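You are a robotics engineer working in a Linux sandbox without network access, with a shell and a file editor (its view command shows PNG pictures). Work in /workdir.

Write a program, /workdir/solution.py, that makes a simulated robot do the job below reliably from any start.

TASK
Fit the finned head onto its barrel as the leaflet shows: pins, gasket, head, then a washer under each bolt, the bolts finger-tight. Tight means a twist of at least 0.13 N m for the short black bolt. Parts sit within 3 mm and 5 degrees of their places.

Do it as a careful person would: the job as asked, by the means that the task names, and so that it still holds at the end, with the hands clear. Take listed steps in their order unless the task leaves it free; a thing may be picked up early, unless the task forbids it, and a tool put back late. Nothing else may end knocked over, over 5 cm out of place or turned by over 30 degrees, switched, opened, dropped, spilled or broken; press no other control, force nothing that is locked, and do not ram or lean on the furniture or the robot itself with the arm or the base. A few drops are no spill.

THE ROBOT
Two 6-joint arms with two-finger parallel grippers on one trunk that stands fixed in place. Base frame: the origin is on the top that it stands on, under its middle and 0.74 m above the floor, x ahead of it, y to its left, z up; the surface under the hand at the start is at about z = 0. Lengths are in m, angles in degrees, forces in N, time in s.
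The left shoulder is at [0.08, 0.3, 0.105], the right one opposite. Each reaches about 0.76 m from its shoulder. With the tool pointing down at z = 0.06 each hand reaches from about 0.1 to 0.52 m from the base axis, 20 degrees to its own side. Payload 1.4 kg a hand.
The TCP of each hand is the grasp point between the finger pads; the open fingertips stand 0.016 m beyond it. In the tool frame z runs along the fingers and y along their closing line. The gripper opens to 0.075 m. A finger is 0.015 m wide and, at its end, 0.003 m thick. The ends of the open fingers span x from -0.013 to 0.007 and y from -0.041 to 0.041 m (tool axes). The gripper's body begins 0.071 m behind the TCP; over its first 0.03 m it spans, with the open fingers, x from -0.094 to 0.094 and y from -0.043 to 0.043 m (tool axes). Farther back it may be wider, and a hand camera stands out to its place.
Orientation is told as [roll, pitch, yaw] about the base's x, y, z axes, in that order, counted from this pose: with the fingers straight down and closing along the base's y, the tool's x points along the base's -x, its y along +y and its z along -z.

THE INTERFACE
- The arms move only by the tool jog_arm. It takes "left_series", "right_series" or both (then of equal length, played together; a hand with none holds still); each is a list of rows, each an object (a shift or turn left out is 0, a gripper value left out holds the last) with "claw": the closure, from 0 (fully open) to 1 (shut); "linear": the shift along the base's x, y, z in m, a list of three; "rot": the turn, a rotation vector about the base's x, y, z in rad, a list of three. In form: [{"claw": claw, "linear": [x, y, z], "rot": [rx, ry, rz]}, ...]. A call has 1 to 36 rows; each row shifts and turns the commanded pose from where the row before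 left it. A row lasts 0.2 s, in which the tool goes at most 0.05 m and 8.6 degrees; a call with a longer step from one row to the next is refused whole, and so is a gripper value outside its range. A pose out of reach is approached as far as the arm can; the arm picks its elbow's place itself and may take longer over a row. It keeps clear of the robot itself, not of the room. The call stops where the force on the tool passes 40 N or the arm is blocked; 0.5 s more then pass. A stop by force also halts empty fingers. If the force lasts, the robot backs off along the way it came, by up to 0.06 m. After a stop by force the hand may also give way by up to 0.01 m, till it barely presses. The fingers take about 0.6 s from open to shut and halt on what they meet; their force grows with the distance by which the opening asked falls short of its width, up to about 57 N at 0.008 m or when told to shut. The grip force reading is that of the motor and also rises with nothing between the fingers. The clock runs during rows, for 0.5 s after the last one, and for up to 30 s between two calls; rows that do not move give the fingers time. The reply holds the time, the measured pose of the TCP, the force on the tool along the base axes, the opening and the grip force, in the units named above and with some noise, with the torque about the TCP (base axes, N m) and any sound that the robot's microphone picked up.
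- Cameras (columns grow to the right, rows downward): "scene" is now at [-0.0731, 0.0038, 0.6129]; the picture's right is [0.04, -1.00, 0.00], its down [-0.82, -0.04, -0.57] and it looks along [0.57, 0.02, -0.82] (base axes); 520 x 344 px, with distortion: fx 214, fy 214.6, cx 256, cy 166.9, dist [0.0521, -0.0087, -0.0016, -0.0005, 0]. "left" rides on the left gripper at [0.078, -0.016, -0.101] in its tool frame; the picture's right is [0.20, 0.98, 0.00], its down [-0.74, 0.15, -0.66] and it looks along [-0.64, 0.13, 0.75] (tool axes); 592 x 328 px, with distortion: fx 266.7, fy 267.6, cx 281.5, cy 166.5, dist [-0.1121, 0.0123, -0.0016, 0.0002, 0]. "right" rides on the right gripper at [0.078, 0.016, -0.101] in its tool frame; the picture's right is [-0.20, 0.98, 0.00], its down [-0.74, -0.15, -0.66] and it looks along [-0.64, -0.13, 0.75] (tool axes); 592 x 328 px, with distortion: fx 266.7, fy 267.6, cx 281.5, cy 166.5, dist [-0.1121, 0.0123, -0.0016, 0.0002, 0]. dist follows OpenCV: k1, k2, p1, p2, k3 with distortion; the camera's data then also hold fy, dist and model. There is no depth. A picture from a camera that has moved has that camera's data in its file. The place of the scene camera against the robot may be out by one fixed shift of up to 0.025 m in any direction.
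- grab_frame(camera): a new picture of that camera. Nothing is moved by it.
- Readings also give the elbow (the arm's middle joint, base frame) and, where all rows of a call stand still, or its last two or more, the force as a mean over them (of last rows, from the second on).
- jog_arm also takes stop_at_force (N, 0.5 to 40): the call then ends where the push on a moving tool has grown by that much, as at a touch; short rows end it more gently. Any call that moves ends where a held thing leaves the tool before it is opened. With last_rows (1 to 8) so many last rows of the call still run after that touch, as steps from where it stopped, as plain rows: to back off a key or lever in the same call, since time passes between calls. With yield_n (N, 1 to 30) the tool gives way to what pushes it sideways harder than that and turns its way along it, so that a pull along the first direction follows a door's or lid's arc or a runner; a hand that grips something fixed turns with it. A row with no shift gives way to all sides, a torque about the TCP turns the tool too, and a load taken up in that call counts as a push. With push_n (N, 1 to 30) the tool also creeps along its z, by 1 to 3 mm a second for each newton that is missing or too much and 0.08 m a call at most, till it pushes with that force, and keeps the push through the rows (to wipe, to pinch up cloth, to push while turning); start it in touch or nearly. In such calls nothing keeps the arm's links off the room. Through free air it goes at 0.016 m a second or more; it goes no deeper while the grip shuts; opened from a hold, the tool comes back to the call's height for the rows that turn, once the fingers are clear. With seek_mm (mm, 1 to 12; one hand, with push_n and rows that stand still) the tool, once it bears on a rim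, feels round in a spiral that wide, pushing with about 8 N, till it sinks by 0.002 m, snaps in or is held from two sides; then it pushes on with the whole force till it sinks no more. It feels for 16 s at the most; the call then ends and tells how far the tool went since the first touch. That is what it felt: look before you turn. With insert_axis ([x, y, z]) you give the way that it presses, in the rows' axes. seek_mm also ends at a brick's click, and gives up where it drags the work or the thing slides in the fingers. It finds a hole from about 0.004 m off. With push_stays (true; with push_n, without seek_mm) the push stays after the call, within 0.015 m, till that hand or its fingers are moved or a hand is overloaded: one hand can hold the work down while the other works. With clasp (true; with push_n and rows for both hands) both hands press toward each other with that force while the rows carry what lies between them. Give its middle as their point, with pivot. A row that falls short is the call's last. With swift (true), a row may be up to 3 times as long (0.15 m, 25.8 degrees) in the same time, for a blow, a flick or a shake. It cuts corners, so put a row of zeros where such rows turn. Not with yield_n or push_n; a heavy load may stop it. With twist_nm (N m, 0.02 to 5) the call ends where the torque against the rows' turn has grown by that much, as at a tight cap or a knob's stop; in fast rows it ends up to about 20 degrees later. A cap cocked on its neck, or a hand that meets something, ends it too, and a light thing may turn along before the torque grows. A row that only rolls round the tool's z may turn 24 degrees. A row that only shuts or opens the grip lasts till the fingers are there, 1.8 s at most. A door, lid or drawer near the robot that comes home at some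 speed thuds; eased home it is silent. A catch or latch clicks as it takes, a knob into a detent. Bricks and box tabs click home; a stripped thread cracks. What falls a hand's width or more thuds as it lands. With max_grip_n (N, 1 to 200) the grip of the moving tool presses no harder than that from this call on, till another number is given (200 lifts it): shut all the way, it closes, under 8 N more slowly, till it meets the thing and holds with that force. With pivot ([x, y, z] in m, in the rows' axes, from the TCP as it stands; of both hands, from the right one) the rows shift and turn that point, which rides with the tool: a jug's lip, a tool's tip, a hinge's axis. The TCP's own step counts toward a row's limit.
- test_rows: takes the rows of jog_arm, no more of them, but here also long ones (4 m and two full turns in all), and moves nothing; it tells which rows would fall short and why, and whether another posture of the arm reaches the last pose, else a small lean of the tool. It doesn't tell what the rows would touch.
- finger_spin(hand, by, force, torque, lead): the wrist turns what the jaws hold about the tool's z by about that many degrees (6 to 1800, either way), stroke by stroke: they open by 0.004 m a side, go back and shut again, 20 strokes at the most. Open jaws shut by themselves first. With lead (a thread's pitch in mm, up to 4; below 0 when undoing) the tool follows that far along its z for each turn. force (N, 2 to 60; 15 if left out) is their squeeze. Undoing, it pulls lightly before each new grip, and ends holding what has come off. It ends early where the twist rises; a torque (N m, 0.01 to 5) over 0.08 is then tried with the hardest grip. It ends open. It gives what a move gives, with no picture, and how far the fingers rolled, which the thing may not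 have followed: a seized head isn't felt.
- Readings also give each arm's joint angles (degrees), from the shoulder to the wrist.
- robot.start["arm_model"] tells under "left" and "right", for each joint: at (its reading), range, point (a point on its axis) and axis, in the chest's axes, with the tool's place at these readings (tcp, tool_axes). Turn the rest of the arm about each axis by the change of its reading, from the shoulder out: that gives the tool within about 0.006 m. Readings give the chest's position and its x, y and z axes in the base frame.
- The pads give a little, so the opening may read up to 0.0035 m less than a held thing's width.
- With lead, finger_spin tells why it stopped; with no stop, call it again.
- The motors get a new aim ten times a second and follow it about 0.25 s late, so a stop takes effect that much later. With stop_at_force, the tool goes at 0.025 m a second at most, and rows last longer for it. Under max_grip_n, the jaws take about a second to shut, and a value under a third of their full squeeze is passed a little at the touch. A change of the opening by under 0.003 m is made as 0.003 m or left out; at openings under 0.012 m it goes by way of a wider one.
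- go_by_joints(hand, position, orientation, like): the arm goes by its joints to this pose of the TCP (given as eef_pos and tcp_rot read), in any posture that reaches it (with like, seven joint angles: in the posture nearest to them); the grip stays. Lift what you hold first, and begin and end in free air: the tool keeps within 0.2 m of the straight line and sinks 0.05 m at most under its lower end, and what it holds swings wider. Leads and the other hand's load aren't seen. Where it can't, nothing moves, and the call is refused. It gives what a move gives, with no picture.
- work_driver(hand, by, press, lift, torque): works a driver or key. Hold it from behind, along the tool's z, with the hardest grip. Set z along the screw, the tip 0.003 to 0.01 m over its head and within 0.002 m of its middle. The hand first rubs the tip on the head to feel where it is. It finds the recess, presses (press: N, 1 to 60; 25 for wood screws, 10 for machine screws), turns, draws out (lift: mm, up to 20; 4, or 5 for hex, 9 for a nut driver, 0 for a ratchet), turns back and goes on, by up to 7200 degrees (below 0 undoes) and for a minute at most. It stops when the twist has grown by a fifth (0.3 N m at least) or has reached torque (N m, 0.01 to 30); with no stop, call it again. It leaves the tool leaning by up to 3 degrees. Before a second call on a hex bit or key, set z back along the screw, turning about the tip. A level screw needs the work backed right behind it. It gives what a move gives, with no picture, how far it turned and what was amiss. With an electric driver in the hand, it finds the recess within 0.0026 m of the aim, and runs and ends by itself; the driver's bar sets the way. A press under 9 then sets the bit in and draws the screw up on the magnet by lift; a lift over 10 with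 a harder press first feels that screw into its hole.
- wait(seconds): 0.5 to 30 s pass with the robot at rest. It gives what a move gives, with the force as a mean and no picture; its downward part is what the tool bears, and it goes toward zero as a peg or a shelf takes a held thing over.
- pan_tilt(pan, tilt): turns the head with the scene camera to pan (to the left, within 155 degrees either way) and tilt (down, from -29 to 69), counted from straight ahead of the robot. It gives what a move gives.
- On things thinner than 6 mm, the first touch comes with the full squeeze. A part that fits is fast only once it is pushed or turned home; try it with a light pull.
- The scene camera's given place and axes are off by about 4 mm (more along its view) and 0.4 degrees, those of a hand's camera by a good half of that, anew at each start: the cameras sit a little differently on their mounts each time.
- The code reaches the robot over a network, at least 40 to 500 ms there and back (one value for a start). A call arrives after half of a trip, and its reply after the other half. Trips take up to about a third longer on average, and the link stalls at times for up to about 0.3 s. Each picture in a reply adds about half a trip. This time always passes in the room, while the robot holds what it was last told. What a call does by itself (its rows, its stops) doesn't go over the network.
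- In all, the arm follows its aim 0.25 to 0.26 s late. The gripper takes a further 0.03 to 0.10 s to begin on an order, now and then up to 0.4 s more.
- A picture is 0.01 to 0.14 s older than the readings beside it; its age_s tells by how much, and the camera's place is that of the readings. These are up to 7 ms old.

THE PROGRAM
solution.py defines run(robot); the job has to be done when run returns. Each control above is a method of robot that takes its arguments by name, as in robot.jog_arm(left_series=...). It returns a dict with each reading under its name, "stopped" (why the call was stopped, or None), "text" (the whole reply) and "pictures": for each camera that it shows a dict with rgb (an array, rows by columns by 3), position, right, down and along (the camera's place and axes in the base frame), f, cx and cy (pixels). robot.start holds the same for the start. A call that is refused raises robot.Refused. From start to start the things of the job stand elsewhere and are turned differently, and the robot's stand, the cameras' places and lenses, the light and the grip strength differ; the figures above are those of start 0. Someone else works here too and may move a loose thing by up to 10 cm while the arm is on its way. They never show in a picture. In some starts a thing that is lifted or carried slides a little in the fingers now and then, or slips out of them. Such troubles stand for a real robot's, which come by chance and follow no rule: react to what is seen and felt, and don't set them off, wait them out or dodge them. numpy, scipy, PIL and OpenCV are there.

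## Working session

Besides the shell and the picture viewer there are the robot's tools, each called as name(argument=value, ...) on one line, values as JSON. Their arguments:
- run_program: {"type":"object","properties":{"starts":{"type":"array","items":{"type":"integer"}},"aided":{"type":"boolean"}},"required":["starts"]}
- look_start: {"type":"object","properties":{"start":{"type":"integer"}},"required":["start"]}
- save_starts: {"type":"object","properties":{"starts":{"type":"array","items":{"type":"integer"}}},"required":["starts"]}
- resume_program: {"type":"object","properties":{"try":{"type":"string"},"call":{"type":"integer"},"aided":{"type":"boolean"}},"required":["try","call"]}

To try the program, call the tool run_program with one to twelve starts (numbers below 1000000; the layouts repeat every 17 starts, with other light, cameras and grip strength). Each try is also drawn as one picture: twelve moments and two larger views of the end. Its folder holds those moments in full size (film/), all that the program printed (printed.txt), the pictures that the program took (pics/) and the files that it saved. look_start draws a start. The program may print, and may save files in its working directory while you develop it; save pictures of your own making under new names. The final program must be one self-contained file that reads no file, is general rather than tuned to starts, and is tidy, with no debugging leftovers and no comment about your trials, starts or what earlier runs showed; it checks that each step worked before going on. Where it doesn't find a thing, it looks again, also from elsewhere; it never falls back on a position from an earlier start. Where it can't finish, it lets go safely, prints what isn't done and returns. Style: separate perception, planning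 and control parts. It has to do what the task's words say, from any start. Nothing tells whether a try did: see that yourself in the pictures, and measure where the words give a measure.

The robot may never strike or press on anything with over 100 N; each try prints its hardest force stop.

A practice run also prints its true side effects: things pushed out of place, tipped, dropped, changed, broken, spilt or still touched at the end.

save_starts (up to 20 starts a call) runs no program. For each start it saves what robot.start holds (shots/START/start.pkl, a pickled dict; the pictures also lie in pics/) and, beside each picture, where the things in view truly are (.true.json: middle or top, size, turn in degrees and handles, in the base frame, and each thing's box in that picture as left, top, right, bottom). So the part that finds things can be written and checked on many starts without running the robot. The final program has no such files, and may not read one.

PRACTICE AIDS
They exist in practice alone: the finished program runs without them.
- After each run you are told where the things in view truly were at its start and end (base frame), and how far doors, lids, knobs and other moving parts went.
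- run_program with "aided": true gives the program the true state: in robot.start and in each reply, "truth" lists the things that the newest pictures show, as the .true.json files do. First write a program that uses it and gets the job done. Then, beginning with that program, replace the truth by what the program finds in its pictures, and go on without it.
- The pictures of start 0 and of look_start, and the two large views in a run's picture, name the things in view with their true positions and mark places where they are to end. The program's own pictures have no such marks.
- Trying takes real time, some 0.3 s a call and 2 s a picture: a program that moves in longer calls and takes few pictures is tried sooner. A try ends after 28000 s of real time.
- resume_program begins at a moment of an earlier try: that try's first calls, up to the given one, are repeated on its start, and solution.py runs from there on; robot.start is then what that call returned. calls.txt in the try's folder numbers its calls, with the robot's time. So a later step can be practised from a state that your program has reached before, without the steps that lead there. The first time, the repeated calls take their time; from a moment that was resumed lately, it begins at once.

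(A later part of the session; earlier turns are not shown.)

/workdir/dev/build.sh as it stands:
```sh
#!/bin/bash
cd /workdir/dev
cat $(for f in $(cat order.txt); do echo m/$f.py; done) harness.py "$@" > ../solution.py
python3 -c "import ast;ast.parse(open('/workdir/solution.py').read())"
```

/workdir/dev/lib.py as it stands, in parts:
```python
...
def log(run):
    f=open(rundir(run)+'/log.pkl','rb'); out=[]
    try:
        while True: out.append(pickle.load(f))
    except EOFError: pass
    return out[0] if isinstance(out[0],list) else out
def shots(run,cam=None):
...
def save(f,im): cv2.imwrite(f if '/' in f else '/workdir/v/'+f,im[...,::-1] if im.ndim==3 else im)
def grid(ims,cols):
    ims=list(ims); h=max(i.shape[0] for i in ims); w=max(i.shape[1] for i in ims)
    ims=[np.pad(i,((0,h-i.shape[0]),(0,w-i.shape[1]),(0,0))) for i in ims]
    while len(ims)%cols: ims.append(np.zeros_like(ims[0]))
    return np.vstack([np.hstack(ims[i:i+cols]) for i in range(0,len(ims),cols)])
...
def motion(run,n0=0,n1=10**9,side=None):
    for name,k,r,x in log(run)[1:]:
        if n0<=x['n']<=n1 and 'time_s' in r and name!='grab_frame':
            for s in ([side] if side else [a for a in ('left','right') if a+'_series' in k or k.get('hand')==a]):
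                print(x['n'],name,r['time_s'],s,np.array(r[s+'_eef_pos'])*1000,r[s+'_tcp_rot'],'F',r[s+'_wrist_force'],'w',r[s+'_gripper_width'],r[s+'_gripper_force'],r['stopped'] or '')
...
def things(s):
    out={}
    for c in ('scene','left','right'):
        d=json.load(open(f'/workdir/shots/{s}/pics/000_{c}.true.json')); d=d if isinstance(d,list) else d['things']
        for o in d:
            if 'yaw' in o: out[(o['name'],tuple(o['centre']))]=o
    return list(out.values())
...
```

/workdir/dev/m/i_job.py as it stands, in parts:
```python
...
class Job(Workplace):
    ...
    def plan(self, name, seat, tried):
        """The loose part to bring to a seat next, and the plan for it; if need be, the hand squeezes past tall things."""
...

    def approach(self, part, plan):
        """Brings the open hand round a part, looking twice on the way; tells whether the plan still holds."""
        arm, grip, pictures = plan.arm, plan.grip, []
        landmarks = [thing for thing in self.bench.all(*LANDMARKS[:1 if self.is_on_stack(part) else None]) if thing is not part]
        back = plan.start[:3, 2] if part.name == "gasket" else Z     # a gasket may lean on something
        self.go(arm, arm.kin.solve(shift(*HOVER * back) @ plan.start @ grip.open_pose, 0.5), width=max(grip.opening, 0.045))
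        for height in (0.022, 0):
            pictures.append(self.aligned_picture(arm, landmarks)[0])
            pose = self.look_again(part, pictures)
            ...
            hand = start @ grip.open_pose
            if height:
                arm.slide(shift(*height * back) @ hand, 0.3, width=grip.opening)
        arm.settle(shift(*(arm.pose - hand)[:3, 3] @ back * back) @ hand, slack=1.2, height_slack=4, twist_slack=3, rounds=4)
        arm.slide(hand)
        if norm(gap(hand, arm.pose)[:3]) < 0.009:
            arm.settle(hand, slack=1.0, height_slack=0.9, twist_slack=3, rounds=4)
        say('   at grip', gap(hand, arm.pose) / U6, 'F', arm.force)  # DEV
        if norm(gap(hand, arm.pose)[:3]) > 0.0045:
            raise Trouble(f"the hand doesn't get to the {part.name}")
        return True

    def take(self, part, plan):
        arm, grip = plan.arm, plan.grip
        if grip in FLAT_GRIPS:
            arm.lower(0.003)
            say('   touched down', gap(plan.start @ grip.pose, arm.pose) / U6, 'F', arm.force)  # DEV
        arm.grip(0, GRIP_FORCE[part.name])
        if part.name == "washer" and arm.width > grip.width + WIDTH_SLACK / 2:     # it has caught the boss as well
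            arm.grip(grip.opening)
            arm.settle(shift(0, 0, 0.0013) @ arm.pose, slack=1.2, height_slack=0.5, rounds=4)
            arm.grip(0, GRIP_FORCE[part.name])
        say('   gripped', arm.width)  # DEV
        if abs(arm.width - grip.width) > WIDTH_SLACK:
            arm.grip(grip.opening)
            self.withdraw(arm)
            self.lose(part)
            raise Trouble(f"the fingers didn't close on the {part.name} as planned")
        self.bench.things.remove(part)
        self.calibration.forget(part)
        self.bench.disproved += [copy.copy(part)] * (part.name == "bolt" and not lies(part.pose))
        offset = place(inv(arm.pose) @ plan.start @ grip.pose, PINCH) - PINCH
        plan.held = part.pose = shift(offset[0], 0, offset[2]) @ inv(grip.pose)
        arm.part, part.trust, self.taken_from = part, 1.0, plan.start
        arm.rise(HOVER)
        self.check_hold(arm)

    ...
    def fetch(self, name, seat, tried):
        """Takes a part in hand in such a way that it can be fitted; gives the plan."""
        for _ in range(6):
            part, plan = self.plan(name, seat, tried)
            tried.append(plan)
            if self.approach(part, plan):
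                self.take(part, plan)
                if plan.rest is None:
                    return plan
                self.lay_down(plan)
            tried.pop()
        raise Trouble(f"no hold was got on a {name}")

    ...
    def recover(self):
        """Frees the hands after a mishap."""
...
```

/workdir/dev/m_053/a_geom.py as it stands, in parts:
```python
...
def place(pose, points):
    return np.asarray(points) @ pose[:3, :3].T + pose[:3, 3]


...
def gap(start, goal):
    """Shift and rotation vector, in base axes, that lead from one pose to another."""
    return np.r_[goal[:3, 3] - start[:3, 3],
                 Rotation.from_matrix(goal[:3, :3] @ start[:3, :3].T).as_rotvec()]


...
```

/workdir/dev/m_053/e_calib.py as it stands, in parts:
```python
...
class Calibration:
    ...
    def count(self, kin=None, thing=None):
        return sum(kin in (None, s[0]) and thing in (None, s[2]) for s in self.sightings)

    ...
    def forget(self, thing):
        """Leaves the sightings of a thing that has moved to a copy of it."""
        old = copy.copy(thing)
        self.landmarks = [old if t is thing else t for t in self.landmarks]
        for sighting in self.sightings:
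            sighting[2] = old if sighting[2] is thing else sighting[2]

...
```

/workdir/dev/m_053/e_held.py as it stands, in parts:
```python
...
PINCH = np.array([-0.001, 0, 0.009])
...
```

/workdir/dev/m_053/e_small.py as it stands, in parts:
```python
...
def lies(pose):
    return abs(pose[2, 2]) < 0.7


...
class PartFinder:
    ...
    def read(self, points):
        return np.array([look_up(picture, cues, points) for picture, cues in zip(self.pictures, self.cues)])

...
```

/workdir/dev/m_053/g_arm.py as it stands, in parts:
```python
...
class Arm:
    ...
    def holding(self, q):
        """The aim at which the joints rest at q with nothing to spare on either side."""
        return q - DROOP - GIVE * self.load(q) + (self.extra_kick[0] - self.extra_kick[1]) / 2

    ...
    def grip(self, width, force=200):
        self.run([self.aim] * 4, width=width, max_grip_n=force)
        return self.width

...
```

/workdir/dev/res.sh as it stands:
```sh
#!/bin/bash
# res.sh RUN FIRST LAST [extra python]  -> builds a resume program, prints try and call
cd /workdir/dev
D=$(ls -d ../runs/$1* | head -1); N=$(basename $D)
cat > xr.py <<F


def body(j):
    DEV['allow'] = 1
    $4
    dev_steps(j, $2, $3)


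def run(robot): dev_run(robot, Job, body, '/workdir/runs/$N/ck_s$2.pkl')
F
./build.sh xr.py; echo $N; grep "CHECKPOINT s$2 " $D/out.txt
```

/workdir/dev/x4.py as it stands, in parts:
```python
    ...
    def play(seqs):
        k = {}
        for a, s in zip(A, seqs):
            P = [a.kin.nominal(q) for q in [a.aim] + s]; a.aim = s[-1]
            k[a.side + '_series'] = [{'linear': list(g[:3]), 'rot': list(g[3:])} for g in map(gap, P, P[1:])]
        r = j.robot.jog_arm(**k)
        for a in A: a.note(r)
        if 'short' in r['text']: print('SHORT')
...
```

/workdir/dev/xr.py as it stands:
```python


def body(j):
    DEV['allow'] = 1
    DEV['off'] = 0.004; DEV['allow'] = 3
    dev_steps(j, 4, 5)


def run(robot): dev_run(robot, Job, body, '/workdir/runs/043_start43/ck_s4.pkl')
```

```bash
cd /workdir/dev; cat > res2.sh <<'E'
#!/bin/bash
# res2.sh RUN STEP NAME "x,y,z" LAST : resume after a drop in step STEP
./res.sh $1 $2 $5 "DEV['allow'] = 6
    for a in j.arms: a.reading = None; a.read(j.robot.start); a.play[:] = 0; a.fix = np.eye(4); a.aim = a.holding(a.reading); a.aim_known = False; a.is_shut = a.width < .004
    g = j.bench['$3']; j.bench.things.remove(g); j.calibration.forget(g); j.last_seen['$3'] = np.array([$4]); j.recover()"
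E
chmod +x res2.sh; ./res2.sh 054_start168 2 gasket "0.34,0.04,0.15" 4; cat xr.py
```

```text
054_start168
[231 579s c113] CHECKPOINT s2 call 231


def body(j):
    DEV['allow'] = 1
    DEV['allow'] = 6
    for a in j.arms: a.reading = None; a.read(j.robot.start); a.play[:] = 0; a.fix = np.eye(4); a.aim = a.holding(a.reading); a.aim_known = False; a.is_shut = a.width < .004
    g = j.bench['gasket']; j.bench.things.remove(g); j.calibration.forget(g); j.last_seen['gasket'] = np.array([0.34,0.04,0.15]); j.recover()
    dev_steps(j, 2, 4)


def run(robot): dev_run(robot, Job, body, '/workdir/runs/054_start168/ck_s2.pkl')
```

resume_program(try="054_start168", call=274, aided=true)

```text
start 168: the program ran to its end; ended at 864 s after 93 calls; force stops 0; side effects: none; picture: runs/055_start168/film.png
truly, at the start (base frame, m): finned cylinder barrel middle [0.333, -0.034, 0.045], turned -74.0 degrees; locating pin middle [0.309, 0.157, 0.02], turned 109.0 degrees; locating pin middle [0.249, 0.13, 0.02], turned -28.0 degrees; copper head gasket middle [0.305, 0.237, 0.023], turned -87.0 degrees; finned cylinder head middle [0.231, -0.237, 0.036], turned -54.0 degrees; thick washer middle [0.263, -0.347, 0.018], turned -90.0 degrees; thick washer middle [0.263, -0.397, 0.018], turned -90.0 degrees; thick washer middle [0.323, -0.347, 0.018], turned -90.0 degrees; thick washer middle [0.323, -0.397, 0.018], turned -90.0 degrees; short black bolt middle [0.393, -0.216, 0.037], turned -90.0 degrees; short black bolt middle [0.347, -0.213, 0.016], turned -99.0 degrees; short black bolt middle [0.341, -0.294, 0.016], turned -176.0 degrees; short black bolt middle [0.328, -0.249, 0.016], turned 104.0 degrees; bolt board middle [0.318, -0.291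, 0.019], turned -90.0 degrees; gasket board middle [0.306, 0.202, 0.011], turned -87.0 degrees; leaflet middle [0.568, -0.066, 0.133], turned -92.0 degrees
truly, at the end (base frame, m): finned cylinder barrel middle [0.333, -0.034, 0.045], turned -74.0 degrees; copper head gasket middle [0.323, -0.037, 0.091], turned -75.0 degrees; finned cylinder head middle [0.334, -0.034, 0.12], turned -75.0 degrees; thick washer middle [0.263, -0.347, 0.018], turned -90.0 degrees; thick washer middle [0.263, -0.397, 0.018], turned -90.0 degrees; thick washer middle [0.323, -0.347, 0.018], turned -90.0 degrees; thick washer middle [0.323, -0.397, 0.018], turned -90.0 degrees; short black bolt middle [0.393, -0.216, 0.037], turned -90.0 degrees; short black bolt middle [0.346, -0.212, 0.016], turned -149.0 degrees; short black bolt middle [0.34, -0.293, 0.016], turned 135.0 degrees; short black bolt middle [0.329, -0.249, 0.016], turned 63.0 degrees; leaflet middle [0.568, -0.066, 0.133], turned -92.0 degrees; gasket board middle [0.306, 0.202, 0.011], turned -87.0 degrees; bolt board middle [0.318, -0.291, 0.019], turned -90.0 degrees
```

```bash
cd /workdir/dev; cut -c1-180 ../runs/055_start168/out.txt | head -60; ./res2.sh 054_start165 3 head "0.34,-0.04,0.15" 4
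```

```text
[232 673s c1] ===== 2 gasket 0
[241 694s c6]    aslant 0.28 0.89 paint 0.84 tilt 52.6 [341.36  62.3   40.72] {vs true [ 7.1 -5.7  0.5] tilt 54}
[256 728s c8]    aslant 0.25 0.69 paint 0.53 tilt 4.1 [355.54 -31.63  24.43] {vs true [  22.6 -102.7  -24.8] tilt 54}
[256 728s c11]    aslant 0.70 0.77 paint 1.00 tilt 53.2 [345.05  62.02  49.64] {vs true [21.5  2.7  1.7] tilt 54}
[258 737s c12] PLAN gasket left cost 3.8 detour at [345.26  62.22  49.45] tilt 53 -> 0
[260 743s c12]    look gasket score 0.93 shown 0.82 [-0.38 -0.07  1.34 -0.38 -0.71 -0.36]
[262 745s c13]    register 4 44 score 0.49 [ 0.47 -0.18 -0.15 -0.02  0.07  0.03]
[262 745s c13]    look gasket score 0.93 shown 0.82 [-0.12  0.01 -0.05 -0.03 -0.   -0.03]
[266 752s c13]    at grip [-0.14 -0.61  0.49  0.83 -0.21  0.68] F [-0.3 -0.5  0. ]
[267 754s c13]    gripped 0.0259
[275 774s c13] PLAN gasket left cost 0.8  at [312.95 238.51  24.29] tilt 10 -> 10
[277 780s c13]    look gasket score 0.96 shown 0.88 [ 0.75 -0.13 -0.06  0.04  0.03  0.23]
[279 783s c13]    look gasket score 0.96 shown 0.90 [ 0.07 -0.02 -0.18  0.14 -0.04  0.03]
[281 787s c13]    at grip [ 0.18  0.19  0.24 -0.1   0.19 -0.14] F [0.4 0.5 0.3]
[282 789s c13]    gripped 0.0288
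[285 798s c15]    view merit 1.82 sight [ 0.17  0.2  -0.19]
[288 803s c15]    own fit 0.77 0.86 [-0.43 -1.84 -0.38  0.22  0.1  -1.87]
[288 803s c15]    measure gasket score 0.75 shown 0.78 [ 0.83 -0.72  0.27 -0.17  0.31  0.06] {vs true [-1.2 -0.6  0.6] tilt 0}
[293 809s c15]    own fit 0.83 0.86 [-0.05 -0.12  0.06  0.02  0.02  0.08]
[293 809s c15]    measure gasket score 0.76 shown 0.72 [ 0.62 -0.33  0.01  0.09  0.11 -0.15] {vs true [-0.4 -0.8  0.5] tilt 0}
[293 809s c15]    miss [-0.22 -0.12  0.    0.33  0.15  0.43] {vs true [-0.4 -0.8  0.5] tilt 0}
[294 812s c15]    lowered to 5.1 F [-0.6  0.2  2.5] [0.22 0.05] 0.0288
[299 819s c15]    inspect gasket score 0.90 shown 0.98 [-0.59 -0.98  1.35  0.15 -0.02  0.03] {vs true [-1.2 -1.   1.3] tilt 0}
[299 819s c15]    copper 0.97
[300 821s c15] CHECKPOINT s3 call 300
[300 821s c15] ===== 3 head 0
[300 821s c16] PLAN head right cost 0.6  at [ 229.22 -236.01   35.71] tilt 15 -> 15
[302 825s c16]    look head score 0.83 shown 0.86 [-0.28  0.29  0.13  0.17 -0.11 -0.06]
[304 828s c16]    look head score 0.78 shown 0.90 [ 0.07  0.02 -0.    0.    0.16  0.12]
[306 832s c16]    at grip [ 0.38  0.12 -0.63 -0.41  0.69 -0.19] F [-0.2  1.1  0. ]
[307 834s c16]    gripped 0.0274
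[310 843s c18]    view merit 1.55 sight [ 0.22 -0.19 -0.16]
[313 848s c18]    own fit 0.68 0.81 [-0.28  1.15 -0.19  0.8   0.23  0.2 ]
[313 848s c18]    measure head score 0.84 shown 0.80 [ 0.07 -0.55 -1.21 -0.22 -0.28  0.1 ] {vs true [-0.5  0.7  0.5] tilt 0}
[317 853s c18]    own fit 0.70 0.81 [ 0.02  0.01  0.02 -0.11  0.03 -0.07]
[317 853s c18]    measure head score 0.87 shown 0.80 [ 0.01 -0.97 -1.01 -0.2  -0.32  0.14] {vs true [-1.1  0.6  0.7] tilt 0}
[317 853s c18]    miss [ 0.28  0.38 -1.24  0.02 -0.4   0.38] {vs true [-1.1  0.6  0.7] tilt 0}
[318 856s c18]    lowered to 1.5 F [-1.8 -2.8 -3.6] [-0.77 -0.41] 0.0274
[323 862s c18]    inspect head score 0.87 shown 1.00 [ 0.25 -0.13 -0.09 -0.22 -0.15 -0.39] {vs true [-0.8 -0.  -0.1] tilt 0}
[324 864s c18] CHECKPOINT s4 call 324
[324 864s c18] end; real 158 s
054_start165
[173 341s c32] CHECKPOINT s3 call 173
```

resume_program(try="054_start165", call=188, aided=true)

```text
start 165: the program ran to its end; ended at 591 s after 96 calls; force stops 0; side effects: none; picture: runs/056_start165/film.png
truly, at the start (base frame, m): finned cylinder barrel middle [0.358, 0.036, 0.045], turned -83.0 degrees; locating pin middle [0.272, 0.261, 0.02], turned 72.0 degrees; locating pin middle [0.449, 0.263, 0.02], turned -91.0 degrees; copper head gasket middle [0.367, 0.292, 0.023], turned -88.0 degrees; finned cylinder head middle [0.301, -0.145, 0.036], turned -100.0 degrees; thick washer middle [0.313, -0.297, 0.018], turned -90.0 degrees; thick washer middle [0.313, -0.347, 0.018], turned -90.0 degrees; thick washer middle [0.373, -0.297, 0.018], turned -90.0 degrees; thick washer middle [0.373, -0.347, 0.018], turned -90.0 degrees; short black bolt middle [0.41, -0.2, 0.016], turned -56.0 degrees; short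 black bolt middle [0.447, -0.458, 0.008], turned 153.0 degrees; short black bolt middle [0.323, -0.243, 0.016], turned 154.0 degrees; short black bolt middle [0.35, -0.385, 0.012], turned -97.0 degrees; gasket board middle [0.367, 0.257, 0.011], turned -88.0 degrees; bolt board middle [0.368, -0.241, 0.019], turned -90.0 degrees; leaflet middle [0.597, 0.001, 0.133], turned -91.0 degrees
truly, at the end (base frame, m): finned cylinder barrel middle [0.358, 0.036, 0.045], turned -83.0 degrees; copper head gasket middle [0.348, 0.035, 0.091], turned -83.0 degrees; finned cylinder head middle [0.359, 0.036, 0.12], turned -83.0 degrees; thick washer middle [0.313, -0.297, 0.018], turned -90.0 degrees; thick washer middle [0.313, -0.347, 0.018], turned -90.0 degrees; thick washer middle [0.373, -0.297, 0.018], turned -90.0 degrees; thick washer middle [0.373, -0.347, 0.018], turned -90.0 degrees; short black bolt middle [0.41, -0.2, 0.016], turned -56.0 degrees; short black bolt middle [0.447, -0.458, 0.008], turned 153.0 degrees; short black bolt middle [0.323, -0.243, 0.016], turned 154.0 degrees; short black bolt middle [0.35, -0.385, 0.012], turned -96.0 degrees; leaflet middle [0.597, 0.001, 0.133], turned -91.0 degrees; gasket board middle [0.367, 0.257, 0.011], turned -88.0 degrees; bolt board middle [0.368, -0.241, 0.019], turned -90.0 degrees
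```

```bash
cd /workdir/dev; cut -c1-180 ../runs/056_start165/out.txt | head -60; cp final_053.py ../solution.py
```

```text
[174 373s c0] ===== 3 head 0
[183 390s c13]    aslant 0.39 0.74 paint 0.98 tilt 41.5 [325.4  -64.43  45.82] {vs true [-7.9 -0.8  1.7] tilt 41}
[198 428s c14]    register 3 124 score 0.63 [-1.34  0.85 -0.01 -0.02  0.17  0.15]
[210 474s c46]    aslant 0.60 0.92 paint 0.99 tilt 41.0 [338.03 -64.37  44.42] {vs true [ 0.8 -0.8  0.5] tilt 41}
[212 490s c47] PLAN head right cost 2.2 detour at [337.81 -81.41  66.4 ] tilt 56 -> 15
[214 497s c47]    look head score 0.69 shown 0.61 [ 0.92 -0.71 -0.55 -0.15  0.28 -0.21]
[216 500s c48]    look head score 0.71 shown 0.82 [ 0.69  1.14  0.71 -0.01 -0.26  0.2 ]
[220 507s c48]    at grip [ 0.9  -0.07  0.15 -0.05 -0.12 -0.12] F [-0.4 -0.2 -1.2]
[221 508s c48]    gripped 0.0273
[224 516s c48]    register 3 168 score 0.60 [ 0.31  1.24  0.11 -0.13  0.21 -0.19]
[229 527s c48] PLAN head right cost 0.1  at [ 308.98 -142.85   35.64] tilt 25 -> 25
[231 531s c48]    look head score 0.80 shown 0.83 [-1.56 -1.51  0.31 -0.12  0.14 -0.21]
[233 534s c48]    look head score 0.80 shown 0.96 [ 0.68  0.3  -0.56  0.32  0.03 -0.01]
[235 538s c48]    at grip [-0.85 -0.15 -0.24 -0.1   0.41  0.06] F [-0.8  0.2 -1.2]
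[236 540s c48]    gripped 0.0275
[239 549s c50]    view merit 1.55 sight [ 0.24 -0.16 -0.17]
[242 554s c50]    own fit 0.73 0.87 [-0.84  0.34  0.77  0.17  0.36 -0.02]
[242 554s c50]    measure head score 0.89 shown 0.81 [ 1.31 -1.65 -0.22 -0.1  -0.4   0.02] {vs true [-0.7 -0.1  0.5] tilt 1}
[255 572s c51]    own fit 0.74 0.87 [ 0.06 -0.03  0.06 -0.11 -0.11  0.04]
[255 572s c51]    measure head score 0.91 shown 0.77 [ 0.75 -1.53 -0.57 -0.05 -0.27 -0.02] {vs true [-0.6  0.2  0.4] tilt 1}
[255 572s c51]    miss [-0.15 -0.74  3.08  0.97 -0.44 -0.08] {vs true [-0.6  0.2  0.4] tilt 1}
[262 580s c51]    own fit 0.73 0.87 [-0.02 -0.04 -0.03 -0.09 -0.03  0.06]
[262 580s c51]    measure head score 0.89 shown 0.77 [ 0.62 -1.33 -0.43  0.03 -0.24 -0.03] {vs true [-1.7  0.   0.5] tilt 1}
[262 580s c51]    miss [-0.18 -0.56  0.96  0.9  -0.29  0.09] {vs true [-1.7  0.   0.5] tilt 1}
[263 583s c51]    lowered to 2.5 F [-0.1 -0.7 -3. ] [-0.09  0.8 ] 0.0275
[268 589s c51]    inspect head score 0.90 shown 1.00 [ 0.13 -0.06 -0.31 -0.3   0.04 -0.24] {vs true [-0.8  0.1 -0.3] tilt 0}
[269 590s c51] CHECKPOINT s4 call 269
[269 590s c51] end; real 187 s
```

```bash
cd /workdir/dev; sed -n 44,104p ../runs/054_start168/out.txt | cut -c1-170 | grep -v "^   at \["; python3 - <<'E'
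from lib import *
motion('054_start168',128,140)
E
```

```text
[112 245s c32]    candidate pin 0.81 [382.71  82.82   5.26] L {vs true [-0.9 -0.5  0.1] tilt 90}
[112 245s c47] PLAN pin left cost 6.7 detour at [382.71  82.82   5.26] tilt 30 -> 40
[114 266s c47]    register 5 195 score 0.59 [-0.28  0.83  0.31 -0.04  0.22 -0.03]
[114 266s c47]    confirm 0.54 [ 0.89 -0.6  -0.13] {vs true [-0.  -0.9 -0.1] tilt 90}
[116 269s c47]    confirm 0.70 [ 0.52  0.32 -0.84] {vs true [ 0.6 -1.1 -0.7] tilt 90}
[118 273s c47]    at grip [ 0.1  -0.05  0.66 -0.43 -0.26 -1.19] F [-0.5  0.4  0.2]
[119 275s c47]    gripped 0.023
[128 298s c48] PLAN pin left cost 2.6  at [338.34 379.34   5.  ] tilt -38 -> 52
[130 305s c49]    confirm 0.71 [-1.37  0.64  0.07] {vs true [-0.3  0.7 -0.2] tilt 90}
[132 308s c49]    confirm 0.75 [-0.07 -0.09 -0.03] {vs true [-0.4  0.6 -0.3] tilt 90}
[136 315s c49]    hindered [ 0.    1.34  0.   -1.25 -0.19  0.    0.   -0.57  0.    2.43  0.16 -0.28] F [-3.  -1.6  5.6]
[136 315s c49]    at grip [-0.42 -0.04  5.   -1.21  0.06 -0.04] F [-3.  -1.6  5.6]
trying again, because the hand doesn't get to the pin
[139 322s c53] PLAN pin left cost 4.1  at [337.15 379.93   4.92] tilt -29 -> 60
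[142 336s c53]    confirm 0.72 [-0.04  0.07 -0.16] {vs true [-0.3  0.7 -0.4] tilt 90}
[144 339s c53]    confirm 0.77 [ 0.15  0.04 -0.3 ] {vs true [-0.2  0.7 -0.7] tilt 90}
[148 346s c53]    hindered [ 0.    1.68  0.   -0.88 -0.06  1.09  0.   -0.84  0.    1.76  0.   -0.17] F [-1.   0.3  9.8]
[148 346s c53]    at grip [ 1.69 -0.01  8.91  0.43  0.02  0.7 ] F [-1.   0.3  9.8]
trying again, because the hand doesn't get to the pin
[151 353s c68] PLAN pin left cost 6.2  at [337.38 380.05   4.52] tilt -38 -> 52
[154 377s c68]    confirm 0.71 [-0.49 -0.14  0.01] {vs true [-0.6  0.6 -0.7] tilt 90}
[156 380s c68]    confirm 0.75 [0.14 0.05 0.09] {vs true [-0.6  0.6 -0.7] tilt 90}
[160 387s c68]    hindered [ 0.    1.69  0.   -1.21  0.69  0.26  0.   -0.74  0.    2.42  0.   -0.06] F [-2.1 -0.9  6.3]
[160 387s c68]    at grip [-0.34 -0.51  4.98 -0.43  0.12 -1.16] F [-2.1 -0.9  6.3]
trying again, because the hand doesn't get to the pin
[163 394s c85] PLAN pin left cost 7.3  at [336.99 379.96   4.48] tilt -29 -> 60
[166 421s c86]    confirm 0.78 [ 0.14 -0.03 -0.1 ] {vs true [-0.4  0.6 -0.8] tilt 90}
[168 424s c86]    confirm 0.79 [ 0.01  0.04 -0.2 ] {vs true [-0.4  0.6 -0.9] tilt 90}
[171 430s c86]    hindered [ 0.    1.68  0.   -0.88  0.    0.9   0.   -0.84  0.    1.76  0.   -0.45] F [-1.6  0.5  7.7]
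[171 430s c86]    at grip [ 1.27 -0.02  7.77  0.04  0.07  1.02] F [-1.6  0.5  7.7]
trying again, because the hand doesn't get to the pin
[174 436s c105] PLAN pin left cost 7.5 detour at [337.18 379.98   4.27] tilt -11 -> -12
[176 458s c105]    confirm 0.80 [-0.36 -0.16 -0.12] {vs true [-0.8  0.5 -1. ] tilt 90}
[178 461s c106]    confirm 0.89 [ 0.14 -0.02 -0.03] {vs true [-0.6  0.5 -0.8] tilt 90}
[183 470s c106]    hindered [ 0.    0.95  0.   -1.   -0.09 -0.3   0.   -0.46  0.    2.    0.28  0.  ] F [-1.6 -0.6  3.4]
[183 470s c106]    at grip [0.13 0.51 2.54 0.57 0.97 0.1 ] F [-1.6 -0.6  3.4]
[184 472s c106]    gripped 0.0091
[193 494s c107] PLAN pin right cost 2.9  at [158.66   2.43   5.  ] tilt -30 -> 60
[196 507s c107]    confirm 0.75 [ 0.44  0.36 -0.09] {vs true [-0.5 -0.6 -0.3] tilt 90}
[198 509s c107]    confirm 0.83 [-0.14  0.12 -0.17] {vs true [-0.8 -0.5 -0.3] tilt 90}
[205 521s c107]    at grip [ 0.33 -0.35  1.18 -0.66  0.1  -0.85] F [ 0.2 -2.9  3.1]
[206 523s c107]    gripped 0.0086
[209 534s c109]    view merit 3.25 sight [ 0.05 -0.22 -0.22]
[212 544s c110]    register 1 241 score 0.63 [-0.38  0.56  1.72  0.12  0.05  0.3 ]
[213 544s c110]    slipped? support 0.37 -> 0.39 [-1.25 -0.33 -0.26 -0.29  4.56 -0.03]
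[213 544s c110]    measure pin score 0.47 shown 0.54 [-0.49 -0.34 -0.39 -0.22  0.58 -0.06] {vs true [ 0.1 -0.1 -0.2] tilt 1}
[218 552s c110]    register 1 238 score 0.63 [ 0.03 -0.48  0.07 -0.01 -0.12 -0.06]
[219 552s c110]    miss [-0.14 -0.54 -1.05 -0.12 -0.44 -0.  ] {vs true [-0.3  0.6 -0.4] tilt 1}
[220 556s c110]    lowered to -0.4 F [-2.3 -3.1  1.8] [0.26 0.65] 0.0086
[224 562s c111]    register 1 172 score 0.61 [-0.59  0.75  0.02  0.06 -0.05 -0.23]
[225 562s c111]    inspect pin score 0.63 shown 1.00 [-0.02 -0.22 -0.01 -0.07  0.11  0.  ] {vs true [-0.5 -0.1 -0. ] tilt 0}
[225 562s c111]    darkness 0.51
[228 572s c112]    view merit 3.02 sight [ 0.05 -0.1  -0.09]
[230 578s c113]    view merit 4.80 sight [ 0.13  0.04 -0.12]
[230 578s c113]    inspect pin score 0.77 shown 1.00 [-0.07  0.06  0.81 -0.01 -0.04  0.  ] {vs true [-0.6  0.2  0.8] tilt 0}
[230 578s c113]    darkness 0.33
[231 579s c113] CHECKPOINT s2 call 231
128 jog_arm 297.5 left [337.  379.9  80.8] [-1.4, -39.6, 9.7] F [-0.5, -0.5, -0.6] w 0.036 0.1 
129 jog_arm 305.3 left [337.7 399.3  76.8] [-3.0, 38.0, 97.8] F [-0.4, -0.5, -0.1] w 0.0451 0.1 
131 jog_arm 308.0 left [336.7 398.2  40.6] [-2.3, 39.1, 97.6] F [-0.5, -1.3, 0.2] w 0.0199 0.1 
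133 jog_arm 310.9 left [335.2 398.3  20.9] [-1.8, 39.9, 98.5] F [0.2, -0.6, 1.7] w 0.0199 0.1 
134 jog_arm 312.4 left [335.  398.3  20.9] [-2.0, 39.9, 98.2] F [-0.9, -0.6, 1.9] w 0.0199 0.6 
135 jog_arm 313.9 left [335.8 398.3  21.6] [-1.9, 40.4, 98.5] F [-1.8, -1.5, 3.3] w 0.0197 0.0 
136 jog_arm 315.4 left [335.8 398.4  22.5] [-1.9, 41.0, 98.4] F [-3.0, -1.6, 5.6] w 0.0197 0.0 
137 jog_arm 317.7 left [335.8 398.3  52.9] [-1.9, 41.0, 98.4] F [-1.1, 0.8, -0.4] w 0.0199 0.0 
138 jog_arm 320.0 left [335.7 397.6  82.2] [-1.9, 41.0, 98.4] F [-0.7, 0.3, 0.2] w 0.0199 0.1 
139 jog_arm 322.3 left [336.2 398.4 110.3] [-2.0, 41.0, 98.3] F [-1.2, -0.6, -0.7] w 0.0199 0.0 
140 jog_arm 334.1 left [340.6 364.5  82.7] [1.8, 26.2, -79.3] F [0.7, 0.1, 0.8] w 0.0451 0.1 
```

```bash
cd /workdir/runs; grep -h "trying again" 05[0-4]_*/out.txt 04[6-9]_*/out.txt 2>/dev/null | grep -v INJECTED | sed 's/row [0-9]* ([a-z]* hand)//' | sort | uniq -c | sort -rn; for f in 05[0-4]_*/out.txt; do grep -B4 "doesn't get to" $f | grep "PLAN\|at grip\|hindered\|big" | sed "s|^|${f:0:12} |" | cut -c1-170; done
```

```text
     35 trying again, because the head isn't found
     29 trying again, because the arm stopped in : the held thing left the tool
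     25 trying again, because a bolt isn't where it was
     21 trying again, because a pin isn't where it was
     16 trying again, because no grip reaches the gasket
     14 trying again, because no grip reaches the bolt
     13 trying again, because the hand doesn't get to the bolt
      8 trying again, because the hand doesn't get to the washer
      8 trying again, because no grip reaches the head
      7 trying again, because the hand doesn't get to the pin
      7 trying again, because a washer has been pushed aside
      5 trying again, because the fingers didn't close on the washer as planned
      4 trying again, because the gasket isn't found
      4 trying again, because the fingers didn't close on the bolt as planned
      4 trying again, because the arm was stopped on its way
      4 trying again, because no grip reaches the pin
      4 trying again, because a washer isn't where it was
      3 trying again, because the pin isn't on its seat
      3 trying again, because the fingers didn't close on the pin as planned
      3 trying again, because the arm was stopped in a straight move
      3 trying again, because a gasket isn't where it was
      2 trying again, because the washer isn't on its seat
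      2 trying again, because the gasket isn't seen in the hand
      2 trying again, because the barrel isn't where it was
      2 trying again, because a bolt is stuck before it is down
      1 trying again, because too many calls
      1 trying again, because the pin doesn't go in
      1 trying again, because the fingers don't hold the bolt's head
      1 trying again, because the arm was stopped in a turn
      1 trying again, because the arm stopped in : the arm was blocked
      1 trying again, because a head isn't where it was
050_start117 [339 697s c105] PLAN bolt right cost 1.3  at [ 326.62 -248.81   16.82] tilt -22 -> 60
050_start117 [349 721s c106]    at grip [0.48 0.3  4.59 0.77 0.57 2.04] F [-2.3 -1.5  7.1]
050_start117 [391 816s c115] PLAN bolt right cost 1.9  at [ 327.46 -249.36   15.69] tilt -24 -> 60
050_start117 [402 839s c116]    at grip [-0.35  0.17  8.03  0.89  1.56  1.53] F [-3.6  0.8 10.1]
050_start117 [411 865s c122] PLAN bolt right cost 2.9  at [ 327.65 -249.15   15.36] tilt -25 -> 60
050_start117 [421 888s c123]    at grip [-0.24 -0.97  8.33  0.5   1.03  2.19] F [-3.4 -0.3 11. ]
050_start121 [432 962s c115] PLAN bolt right cost 6.7 detour at [ 375.86 -263.37   16.55] tilt -4 -> -4
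050_start121 [438 985s c116]    at grip [-0.41  0.67 22.91  1.22 -0.33 -0.2 ] F [-0.6 -2.7 14.1]
050_start121 [450 1024s c125]    at grip [ 0.4  -0.59 22.47  2.16 -0.88 -0.9 ] F [-1.3 -6.4 12.5]
051_start131 [440 1003s c126] PLAN washer right cost 6.3  at [428.19 -32.87  15.96] tilt 32 -> 32
051_start131 [446 1022s c127]    at grip [-2.44  0.69 11.52  1.63  1.13 -0.4 ] F [ 1.7 -2.9  4.7]
051_start131 [449 1029s c131] PLAN washer right cost 7.2  at [428.58 -33.45  15.89] tilt 32 -> 32
051_start131 [456 1050s c132]    at grip [ 0.75  1.39 11.08  1.29 -0.11 -0.12] F [ 0.3 -0.6  2.5]
051_start131 [467 1079s c136]    at grip [-1.76  1.44  9.62  1.34  1.02 -0.11] F [ 2.9 -1.6  5.1]
051_start131 [470 1086s c140] PLAN washer right cost 8.0  at [427.35 -35.18  15.93] tilt 32 -> 32
051_start131 [476 1099s c140]    at grip [ 0.58 -0.03 14.51  0.52 -0.61 -0.02] F [ 0.1 -1.9  2.9]
051_start131 [479 1106s c144] PLAN washer right cost 9.0  at [427.13 -34.58  15.71] tilt 32 -> 32
051_start131 [486 1127s c145]    at grip [-0.5   1.96 10.46  1.54  0.56 -0.11] F [ 1.4 -2.7  4.3]
051_start131 [489 1134s c150] PLAN washer right cost 9.8  at [427.79 -34.77  15.77] tilt 32 -> 32
051_start131 [495 1153s c150]    at grip [-0.72  2.49 11.23  1.38  0.53 -0.24] F [ 1.3 -1.5  3.9]
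051_start131 [498 1160s c154] PLAN washer right cost 10.7  at [428.1  -34.56  15.49] tilt 32 -> 32
051_start131 [505 1181s c155]    at grip [-0.26  1.96 10.96  1.49  0.4  -0.09] F [ 3.7 -2.9  6.3]
051_start131 [516 1210s c160]    at grip [-2.14  3.73 10.94  2.02  1.27 -0.29] F [ 1.2 -1.9  5.2]
052_start137 [60 140s c24]    hindered [ 0.    0.75  0.   -0.88  0.    0.4   0.   -0.45  0.    1.76 -0.09  0.  ] F [-2.5 -0.4  3.7]
052_start137 [60 140s c24]    at grip [ 1.19 -0.06  5.78  0.58  2.18 -0.95] F [-2.5 -0.4  3.7]
052_start139 [89 246s c25]    hindered [ 0.    1.35  0.    0.04 -0.37 -0.34  0.3  -0.75  0.    1.63  0.73  0.18] F [0.4 1.8 7.6]
052_start139 [89 246s c25]    at grip [ 3.09 -1.16  7.36 -0.68  0.23 -1.02] F [0.4 1.8 7.6]
052_start145 [63 146s c22]    hindered [ 0.    1.33  0.    0.25  0.88  0.18  0.   -0.67  0.    1.76 -0.28 -0.56] F [-2.6 -1.9  7. ]
052_start145 [63 146s c22]    at grip [-0.13  1.1   6.36  1.2   0.93  3.12] F [-2.6 -1.9  7. ]
052_start147 [359 795s c105]    hindered [ 0.    1.42  0.   -1.06  1.59  0.19  0.   -0.55  0.    2.12 -0.8  -0.35] F [-1.2  2.2  7. ]
052_start147 [359 795s c105]    at grip [ 1.36 -0.29  4.38  0.16 -0.14  0.57] F [-1.2  2.2  7. ]
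052_start148 [57 156s c19]    at grip [ 1.43 -0.32 21.35  0.42 -1.21 -0.25] F [-5.6 -0.8 13.3]
054_start160 [286 532s c64]    hindered [ 0.29  1.24  0.   -1.05  0.01 -0.12  0.   -0.8   0.    1.83  0.06  0.49] F [-6.9  3.1 13.8]
054_start160 [286 532s c64]    at grip [-0.71  0.49  4.76  1.16  0.23  0.76] F [-6.9  3.1 13.8]
054_start167 [86 235s c26]    hindered [ 0.    2.28  0.   -1.07 -0.96 -0.11  0.   -1.14  0.    2.15  1.93  0.  ] F [-2.4  2.5  4.1]
054_start167 [86 235s c26]    at grip [-0.8   1.03  5.3   0.32 -0.55  0.45] F [-2.4  2.5  4.1]
054_start168 [136 315s c49]    hindered [ 0.    1.34  0.   -1.25 -0.19  0.    0.   -0.57  0.    2.43  0.16 -0.28] F [-3.  -1.6  5.6]
054_start168 [136 315s c49]    at grip [-0.42 -0.04  5.   -1.21  0.06 -0.04] F [-3.  -1.6  5.6]
054_start168 [148 346s c53]    hindered [ 0.    1.68  0.   -0.88 -0.06  1.09  0.   -0.84  0.    1.76  0.   -0.17] F [-1.   0.3  9.8]
054_start168 [148 346s c53]    at grip [ 1.69 -0.01  8.91  0.43  0.02  0.7 ] F [-1.   0.3  9.8]
054_start168 [160 387s c68]    hindered [ 0.    1.69  0.   -1.21  0.69  0.26  0.   -0.74  0.    2.42  0.   -0.06] F [-2.1 -0.9  6.3]
054_start168 [160 387s c68]    at grip [-0.34 -0.51  4.98 -0.43  0.12 -1.16] F [-2.1 -0.9  6.3]
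054_start168 [171 430s c86]    hindered [ 0.    1.68  0.   -0.88  0.    0.9   0.   -0.84  0.    1.76  0.   -0.45] F [-1.6  0.5  7.7]
054_start168 [171 430s c86]    at grip [ 1.27 -0.02  7.77  0.04  0.07  1.02] F [-1.6  0.5  7.7]
```

```bash
cd /workdir/dev; rm -f ../v/a.png; python3 - <<'E'
from lib import *
S={p.n:p for p in shots('054_start168')}
print(sorted(n for n in S if 120<n<180))
save('a.png',grid([cv2.resize(S[n].rgb.astype(np.uint8),None,fx=1.3,fy=1.3) for n in sorted(S) if 122<n<180][:6],2))
E
```

```text
[122, 130, 132, 142, 144, 154, 156, 166, 168, 176, 178]
```

View /workdir/v/a.png

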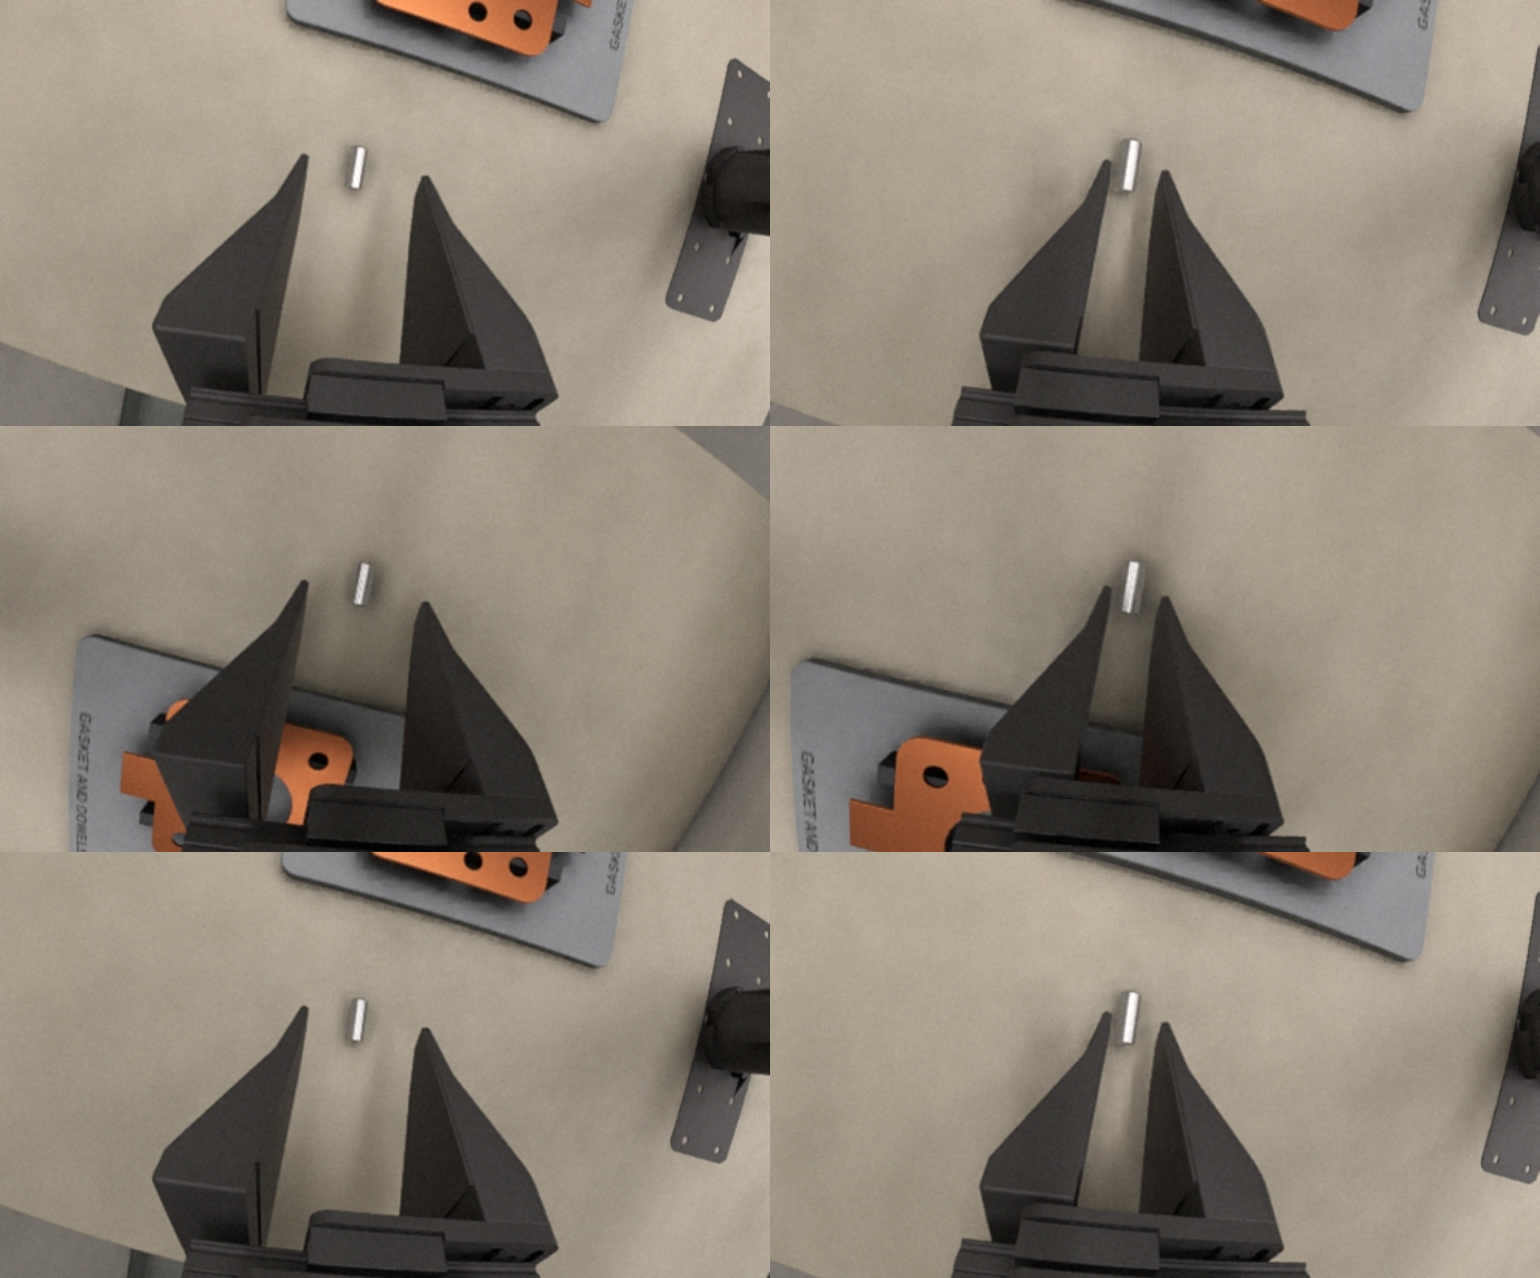

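```bash
cd /workdir/dev; cat m/e_held.py
```

```text
# ---------------------------------------------------------------- perception: parts in the hand and on the stack

PINCH = np.array([-0.001, 0, 0.009])
# How far off its seat a part may be: sideways and up in millimetres, tilted in degrees.
SEAT_SLACK = {"pin": (1.8, 2, 5), "gasket": (3, 2.8, 2.5), "head": (3, 2.4, 2), "washer": (2.7, 1.8, 5), "bolt": (2.5, 3, 5)}


def marks_of(name):
    """Points that a camera should see to tell where a part is."""
    return SHAPES[name](Z)[::8, :3] if name in FRONTS else CORES[name]


def fit_in_hand(pictures, hand, held, shape):
    """Fits a part that was gripped in a certain way; the fit's pose counts from the hand's."""
    def outline(eye):
        return carried(held, shape(place(inv(held), eye)))
    fit = track(pictures, hand, outline, spread((1.2, 0.8, 1.2), (1, 2, 1)), (4, 3, 3, 2, 2), pivot=PINCH)
    fit.pose = inv(hand) @ fit.pose @ held
    return fit


def fit_slipped(pictures, hand, held, shape):
    """Fits a part that may have slid down between the fingers, or swung about them."""
    down = unit(-hand[2, :3] * (1, 0, 1))
    slips = [shift(*PINCH + down * slide) @ turn(1, swing) @ shift(*-PINCH)
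             for slide in (-0.003, 0, 0.003, 0.006) for swing in (0, -6, 6, -13, 13, -22, 22)]
    return max((fit_in_hand(pictures, hand, slip @ held, shape) for slip in slips), key=lambda fit: fit.support)


def fit_on_stack(pictures, name, goal):
    """Fits a part at its seat or, if that is plainly better, beside or over it; what is sunk in the stack is left out."""
    sunk = {"pin": 0.014, "bolt": 0.04}.get(name, -1)

    def outline(eye):
        edges = SHAPES[name](eye)
        return edges[edges[:, 2] > sunk]
    if name == "washer":
        offsets, leeway = [(0, 0, 0), *ring(0, 0.003, 6), *ring(0, 0.006, 10)], spread((2, 2, 0.15), (0.5, 0.5, 0.01))
    else:
        offsets = Z * np.arange(0, 0.042 if name == "bolt" else 0.014, 0.003)[:, None]
        leeway = spread(1.5, (1, 1, 1 if name in FRONTS else 0.01))
    fits = [track(pictures, shift(*offset) @ goal, outline, leeway, (4, 3, 2, 2)) for offset in offsets]
    return max(fits, key=lambda fit: fit.support + 0.08 * is_seated(name, fit.pose, goal))


def find_on_stack(pictures, name, goal):
    """The pose of a part near its seat, or None. A bright pin hardly shows on the deck, but the dark hole is gone."""
    fit = fit_on_stack(pictures, name, goal)
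    say('   inspect', name, 'score %.2f shown %.2f' % (fit.score, fit.shown), gap(goal, fit.pose) / U6, dev_miss(Thing(name, fit.pose)))  # DEV
    if name == "pin":
        darkness = np.mean([hole_darkness(picture, place(goal, PIN_DEPTH * Z)) for picture in pictures])
        say('   darkness %.2f' % darkness)  # DEV
        return None if darkness > 0.5 else fit.pose if fit.score > 0.6 else goal
    if name == "washer":
        say('   brass', [round(brass_share(picture, fit.pose), 2) for picture in pictures])  # DEV
        return fit.pose if fit.score > 0.55 and max(brass_share(picture, fit.pose) for picture in pictures) > 0.5 else None
    name == "gasket" and say('   copper %.2f' % paint_share(pictures, name, fit.pose))  # DEV
    if name == "gasket" and paint_share(pictures, name, fit.pose) < 0.7:     # the bare deck has the same outline
        return None
    return fit.pose if fit.score > (0.4 if name == "bolt" else 0.5) else None


def is_seated(name, pose, goal):
    if pose is None:
        return False
    miss, (sideways, up, tilt) = gap(goal, pose) / spread(1, 1), SEAT_SLACK[name]
    return norm(miss[:2]) < sideways and abs(miss[2]) < up and norm(miss[3:5]) < tilt


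def stands_proud(pictures, goal):
    """Whether a bolt is seen higher than it should be."""
    pose = find_on_stack(pictures, "bolt", goal)
    return pose is not None and (pose - goal)[2, 3] > 0.003


def brass_share(picture, pose):
    """How much of a washer's top, or else of its near side, has the colour of brass."""
    side = ring(WASHER_THICKNESS / 2, 0.011, 16)
    side = side[side @ (place(inv(pose), picture.pose[:3, 3]) * (1, 1, 0)) > 0]
    brass = np.where(picture.hidden, np.nan, cue(picture, "washer"))
    return max(agreed(look_up(picture, brass, place(pose, face))) for face in (ring(WASHER_THICKNESS, 0.0083, 16), side))


def hole_darkness(picture, mouth):
    """By what share a small hole in the deck is darker than the deck round it."""
    inside, beside = (picture.sample(picture.pixels(mouth + ring(0, radius, 12)))[0].mean(1) for radius in (0.002, 0.009))
    return 1 - np.median(inside) / np.median(beside)
```

```bash
cd /workdir/dev; cat > /tmp/e.py <<'E'
def rep(f,a,b):
    p='/workdir/dev/m/%s.py'%f; s=open(p).read(); assert s.count(a)==1,(f,a,s.count(a)); open(p,'w').write(s.replace(a,b))
rep('i_job','def approach(self, part, plan):','def approach(self, part, plan, is_retry):')
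rep('i_job','''        if norm(gap(hand, arm.pose)[:3]) > 0.0045:
            raise''','''        # Fingertips that are held up a little beside a lying rod may just have met the ground early.
        if norm(gap(hand, arm.pose)[:3] / (1, 1, 2 if is_retry and lies(start) else 1)) > 0.0045:
            raise''')
rep('i_job','if self.approach(part, plan):','if self.approach(part, plan, len(tried) > 1):')
rep('i_job','offset = place(inv(arm.pose) @ plan.start @ grip.pose, PINCH) - PINCH','offset = np.clip(place(inv(arm.pose) @ plan.start @ grip.pose, PINCH) - PINCH, -0.004, 0.004)')
E
python3 /tmp/e.py; grep -n "def lies" -A3 m/*.py; ./res.sh 054_start168 1 2 "DEV['allow'] = 6
    for a in j.arms: a.reading = None; a.read(j.robot.start); a.play[:] = 0; a.fix = np.eye(4); a.aim = a.holding(a.reading); a.aim_known = False; a.is_shut = a.width < .004
    g = j.bench['pin']; g.pose = np.array($(python3 - <<'E'
from lib import *
x=[l[3] for l in log('054_start168')[1:] if l[3]['n']==129][0]
print([t[1].tolist() for t in x['things'] if t[0]=='pin'][0])
E
))"; cat xr.py | cut -c1-200
```

```text
m/e_small.py:84:def lies(pose):
m/e_small.py-85-    return abs(pose[2, 2]) < 0.7
m/e_small.py-86-
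m/e_small.py-87-
054_start168
[81 181s c22] CHECKPOINT s1 call 81


def body(j):
    DEV['allow'] = 1
    DEV['allow'] = 6
    for a in j.arms: a.reading = None; a.read(j.robot.start); a.play[:] = 0; a.fix = np.eye(4); a.aim = a.holding(a.reading); a.aim_known = False; a.is_shut = a.width < .004
    g = j.bench['pin']; g.pose = np.array([[0.0, -0.984807753012208, -0.1736481776669303, 0.34042870365500655], [0.0, -0.1736481776669303, 0.984807753012208, 0.36752188195575664], [-0.9999999999999999
    dev_steps(j, 1, 2)


def run(robot): dev_run(robot, Job, body, '/workdir/runs/054_start168/ck_s1.pkl')
```

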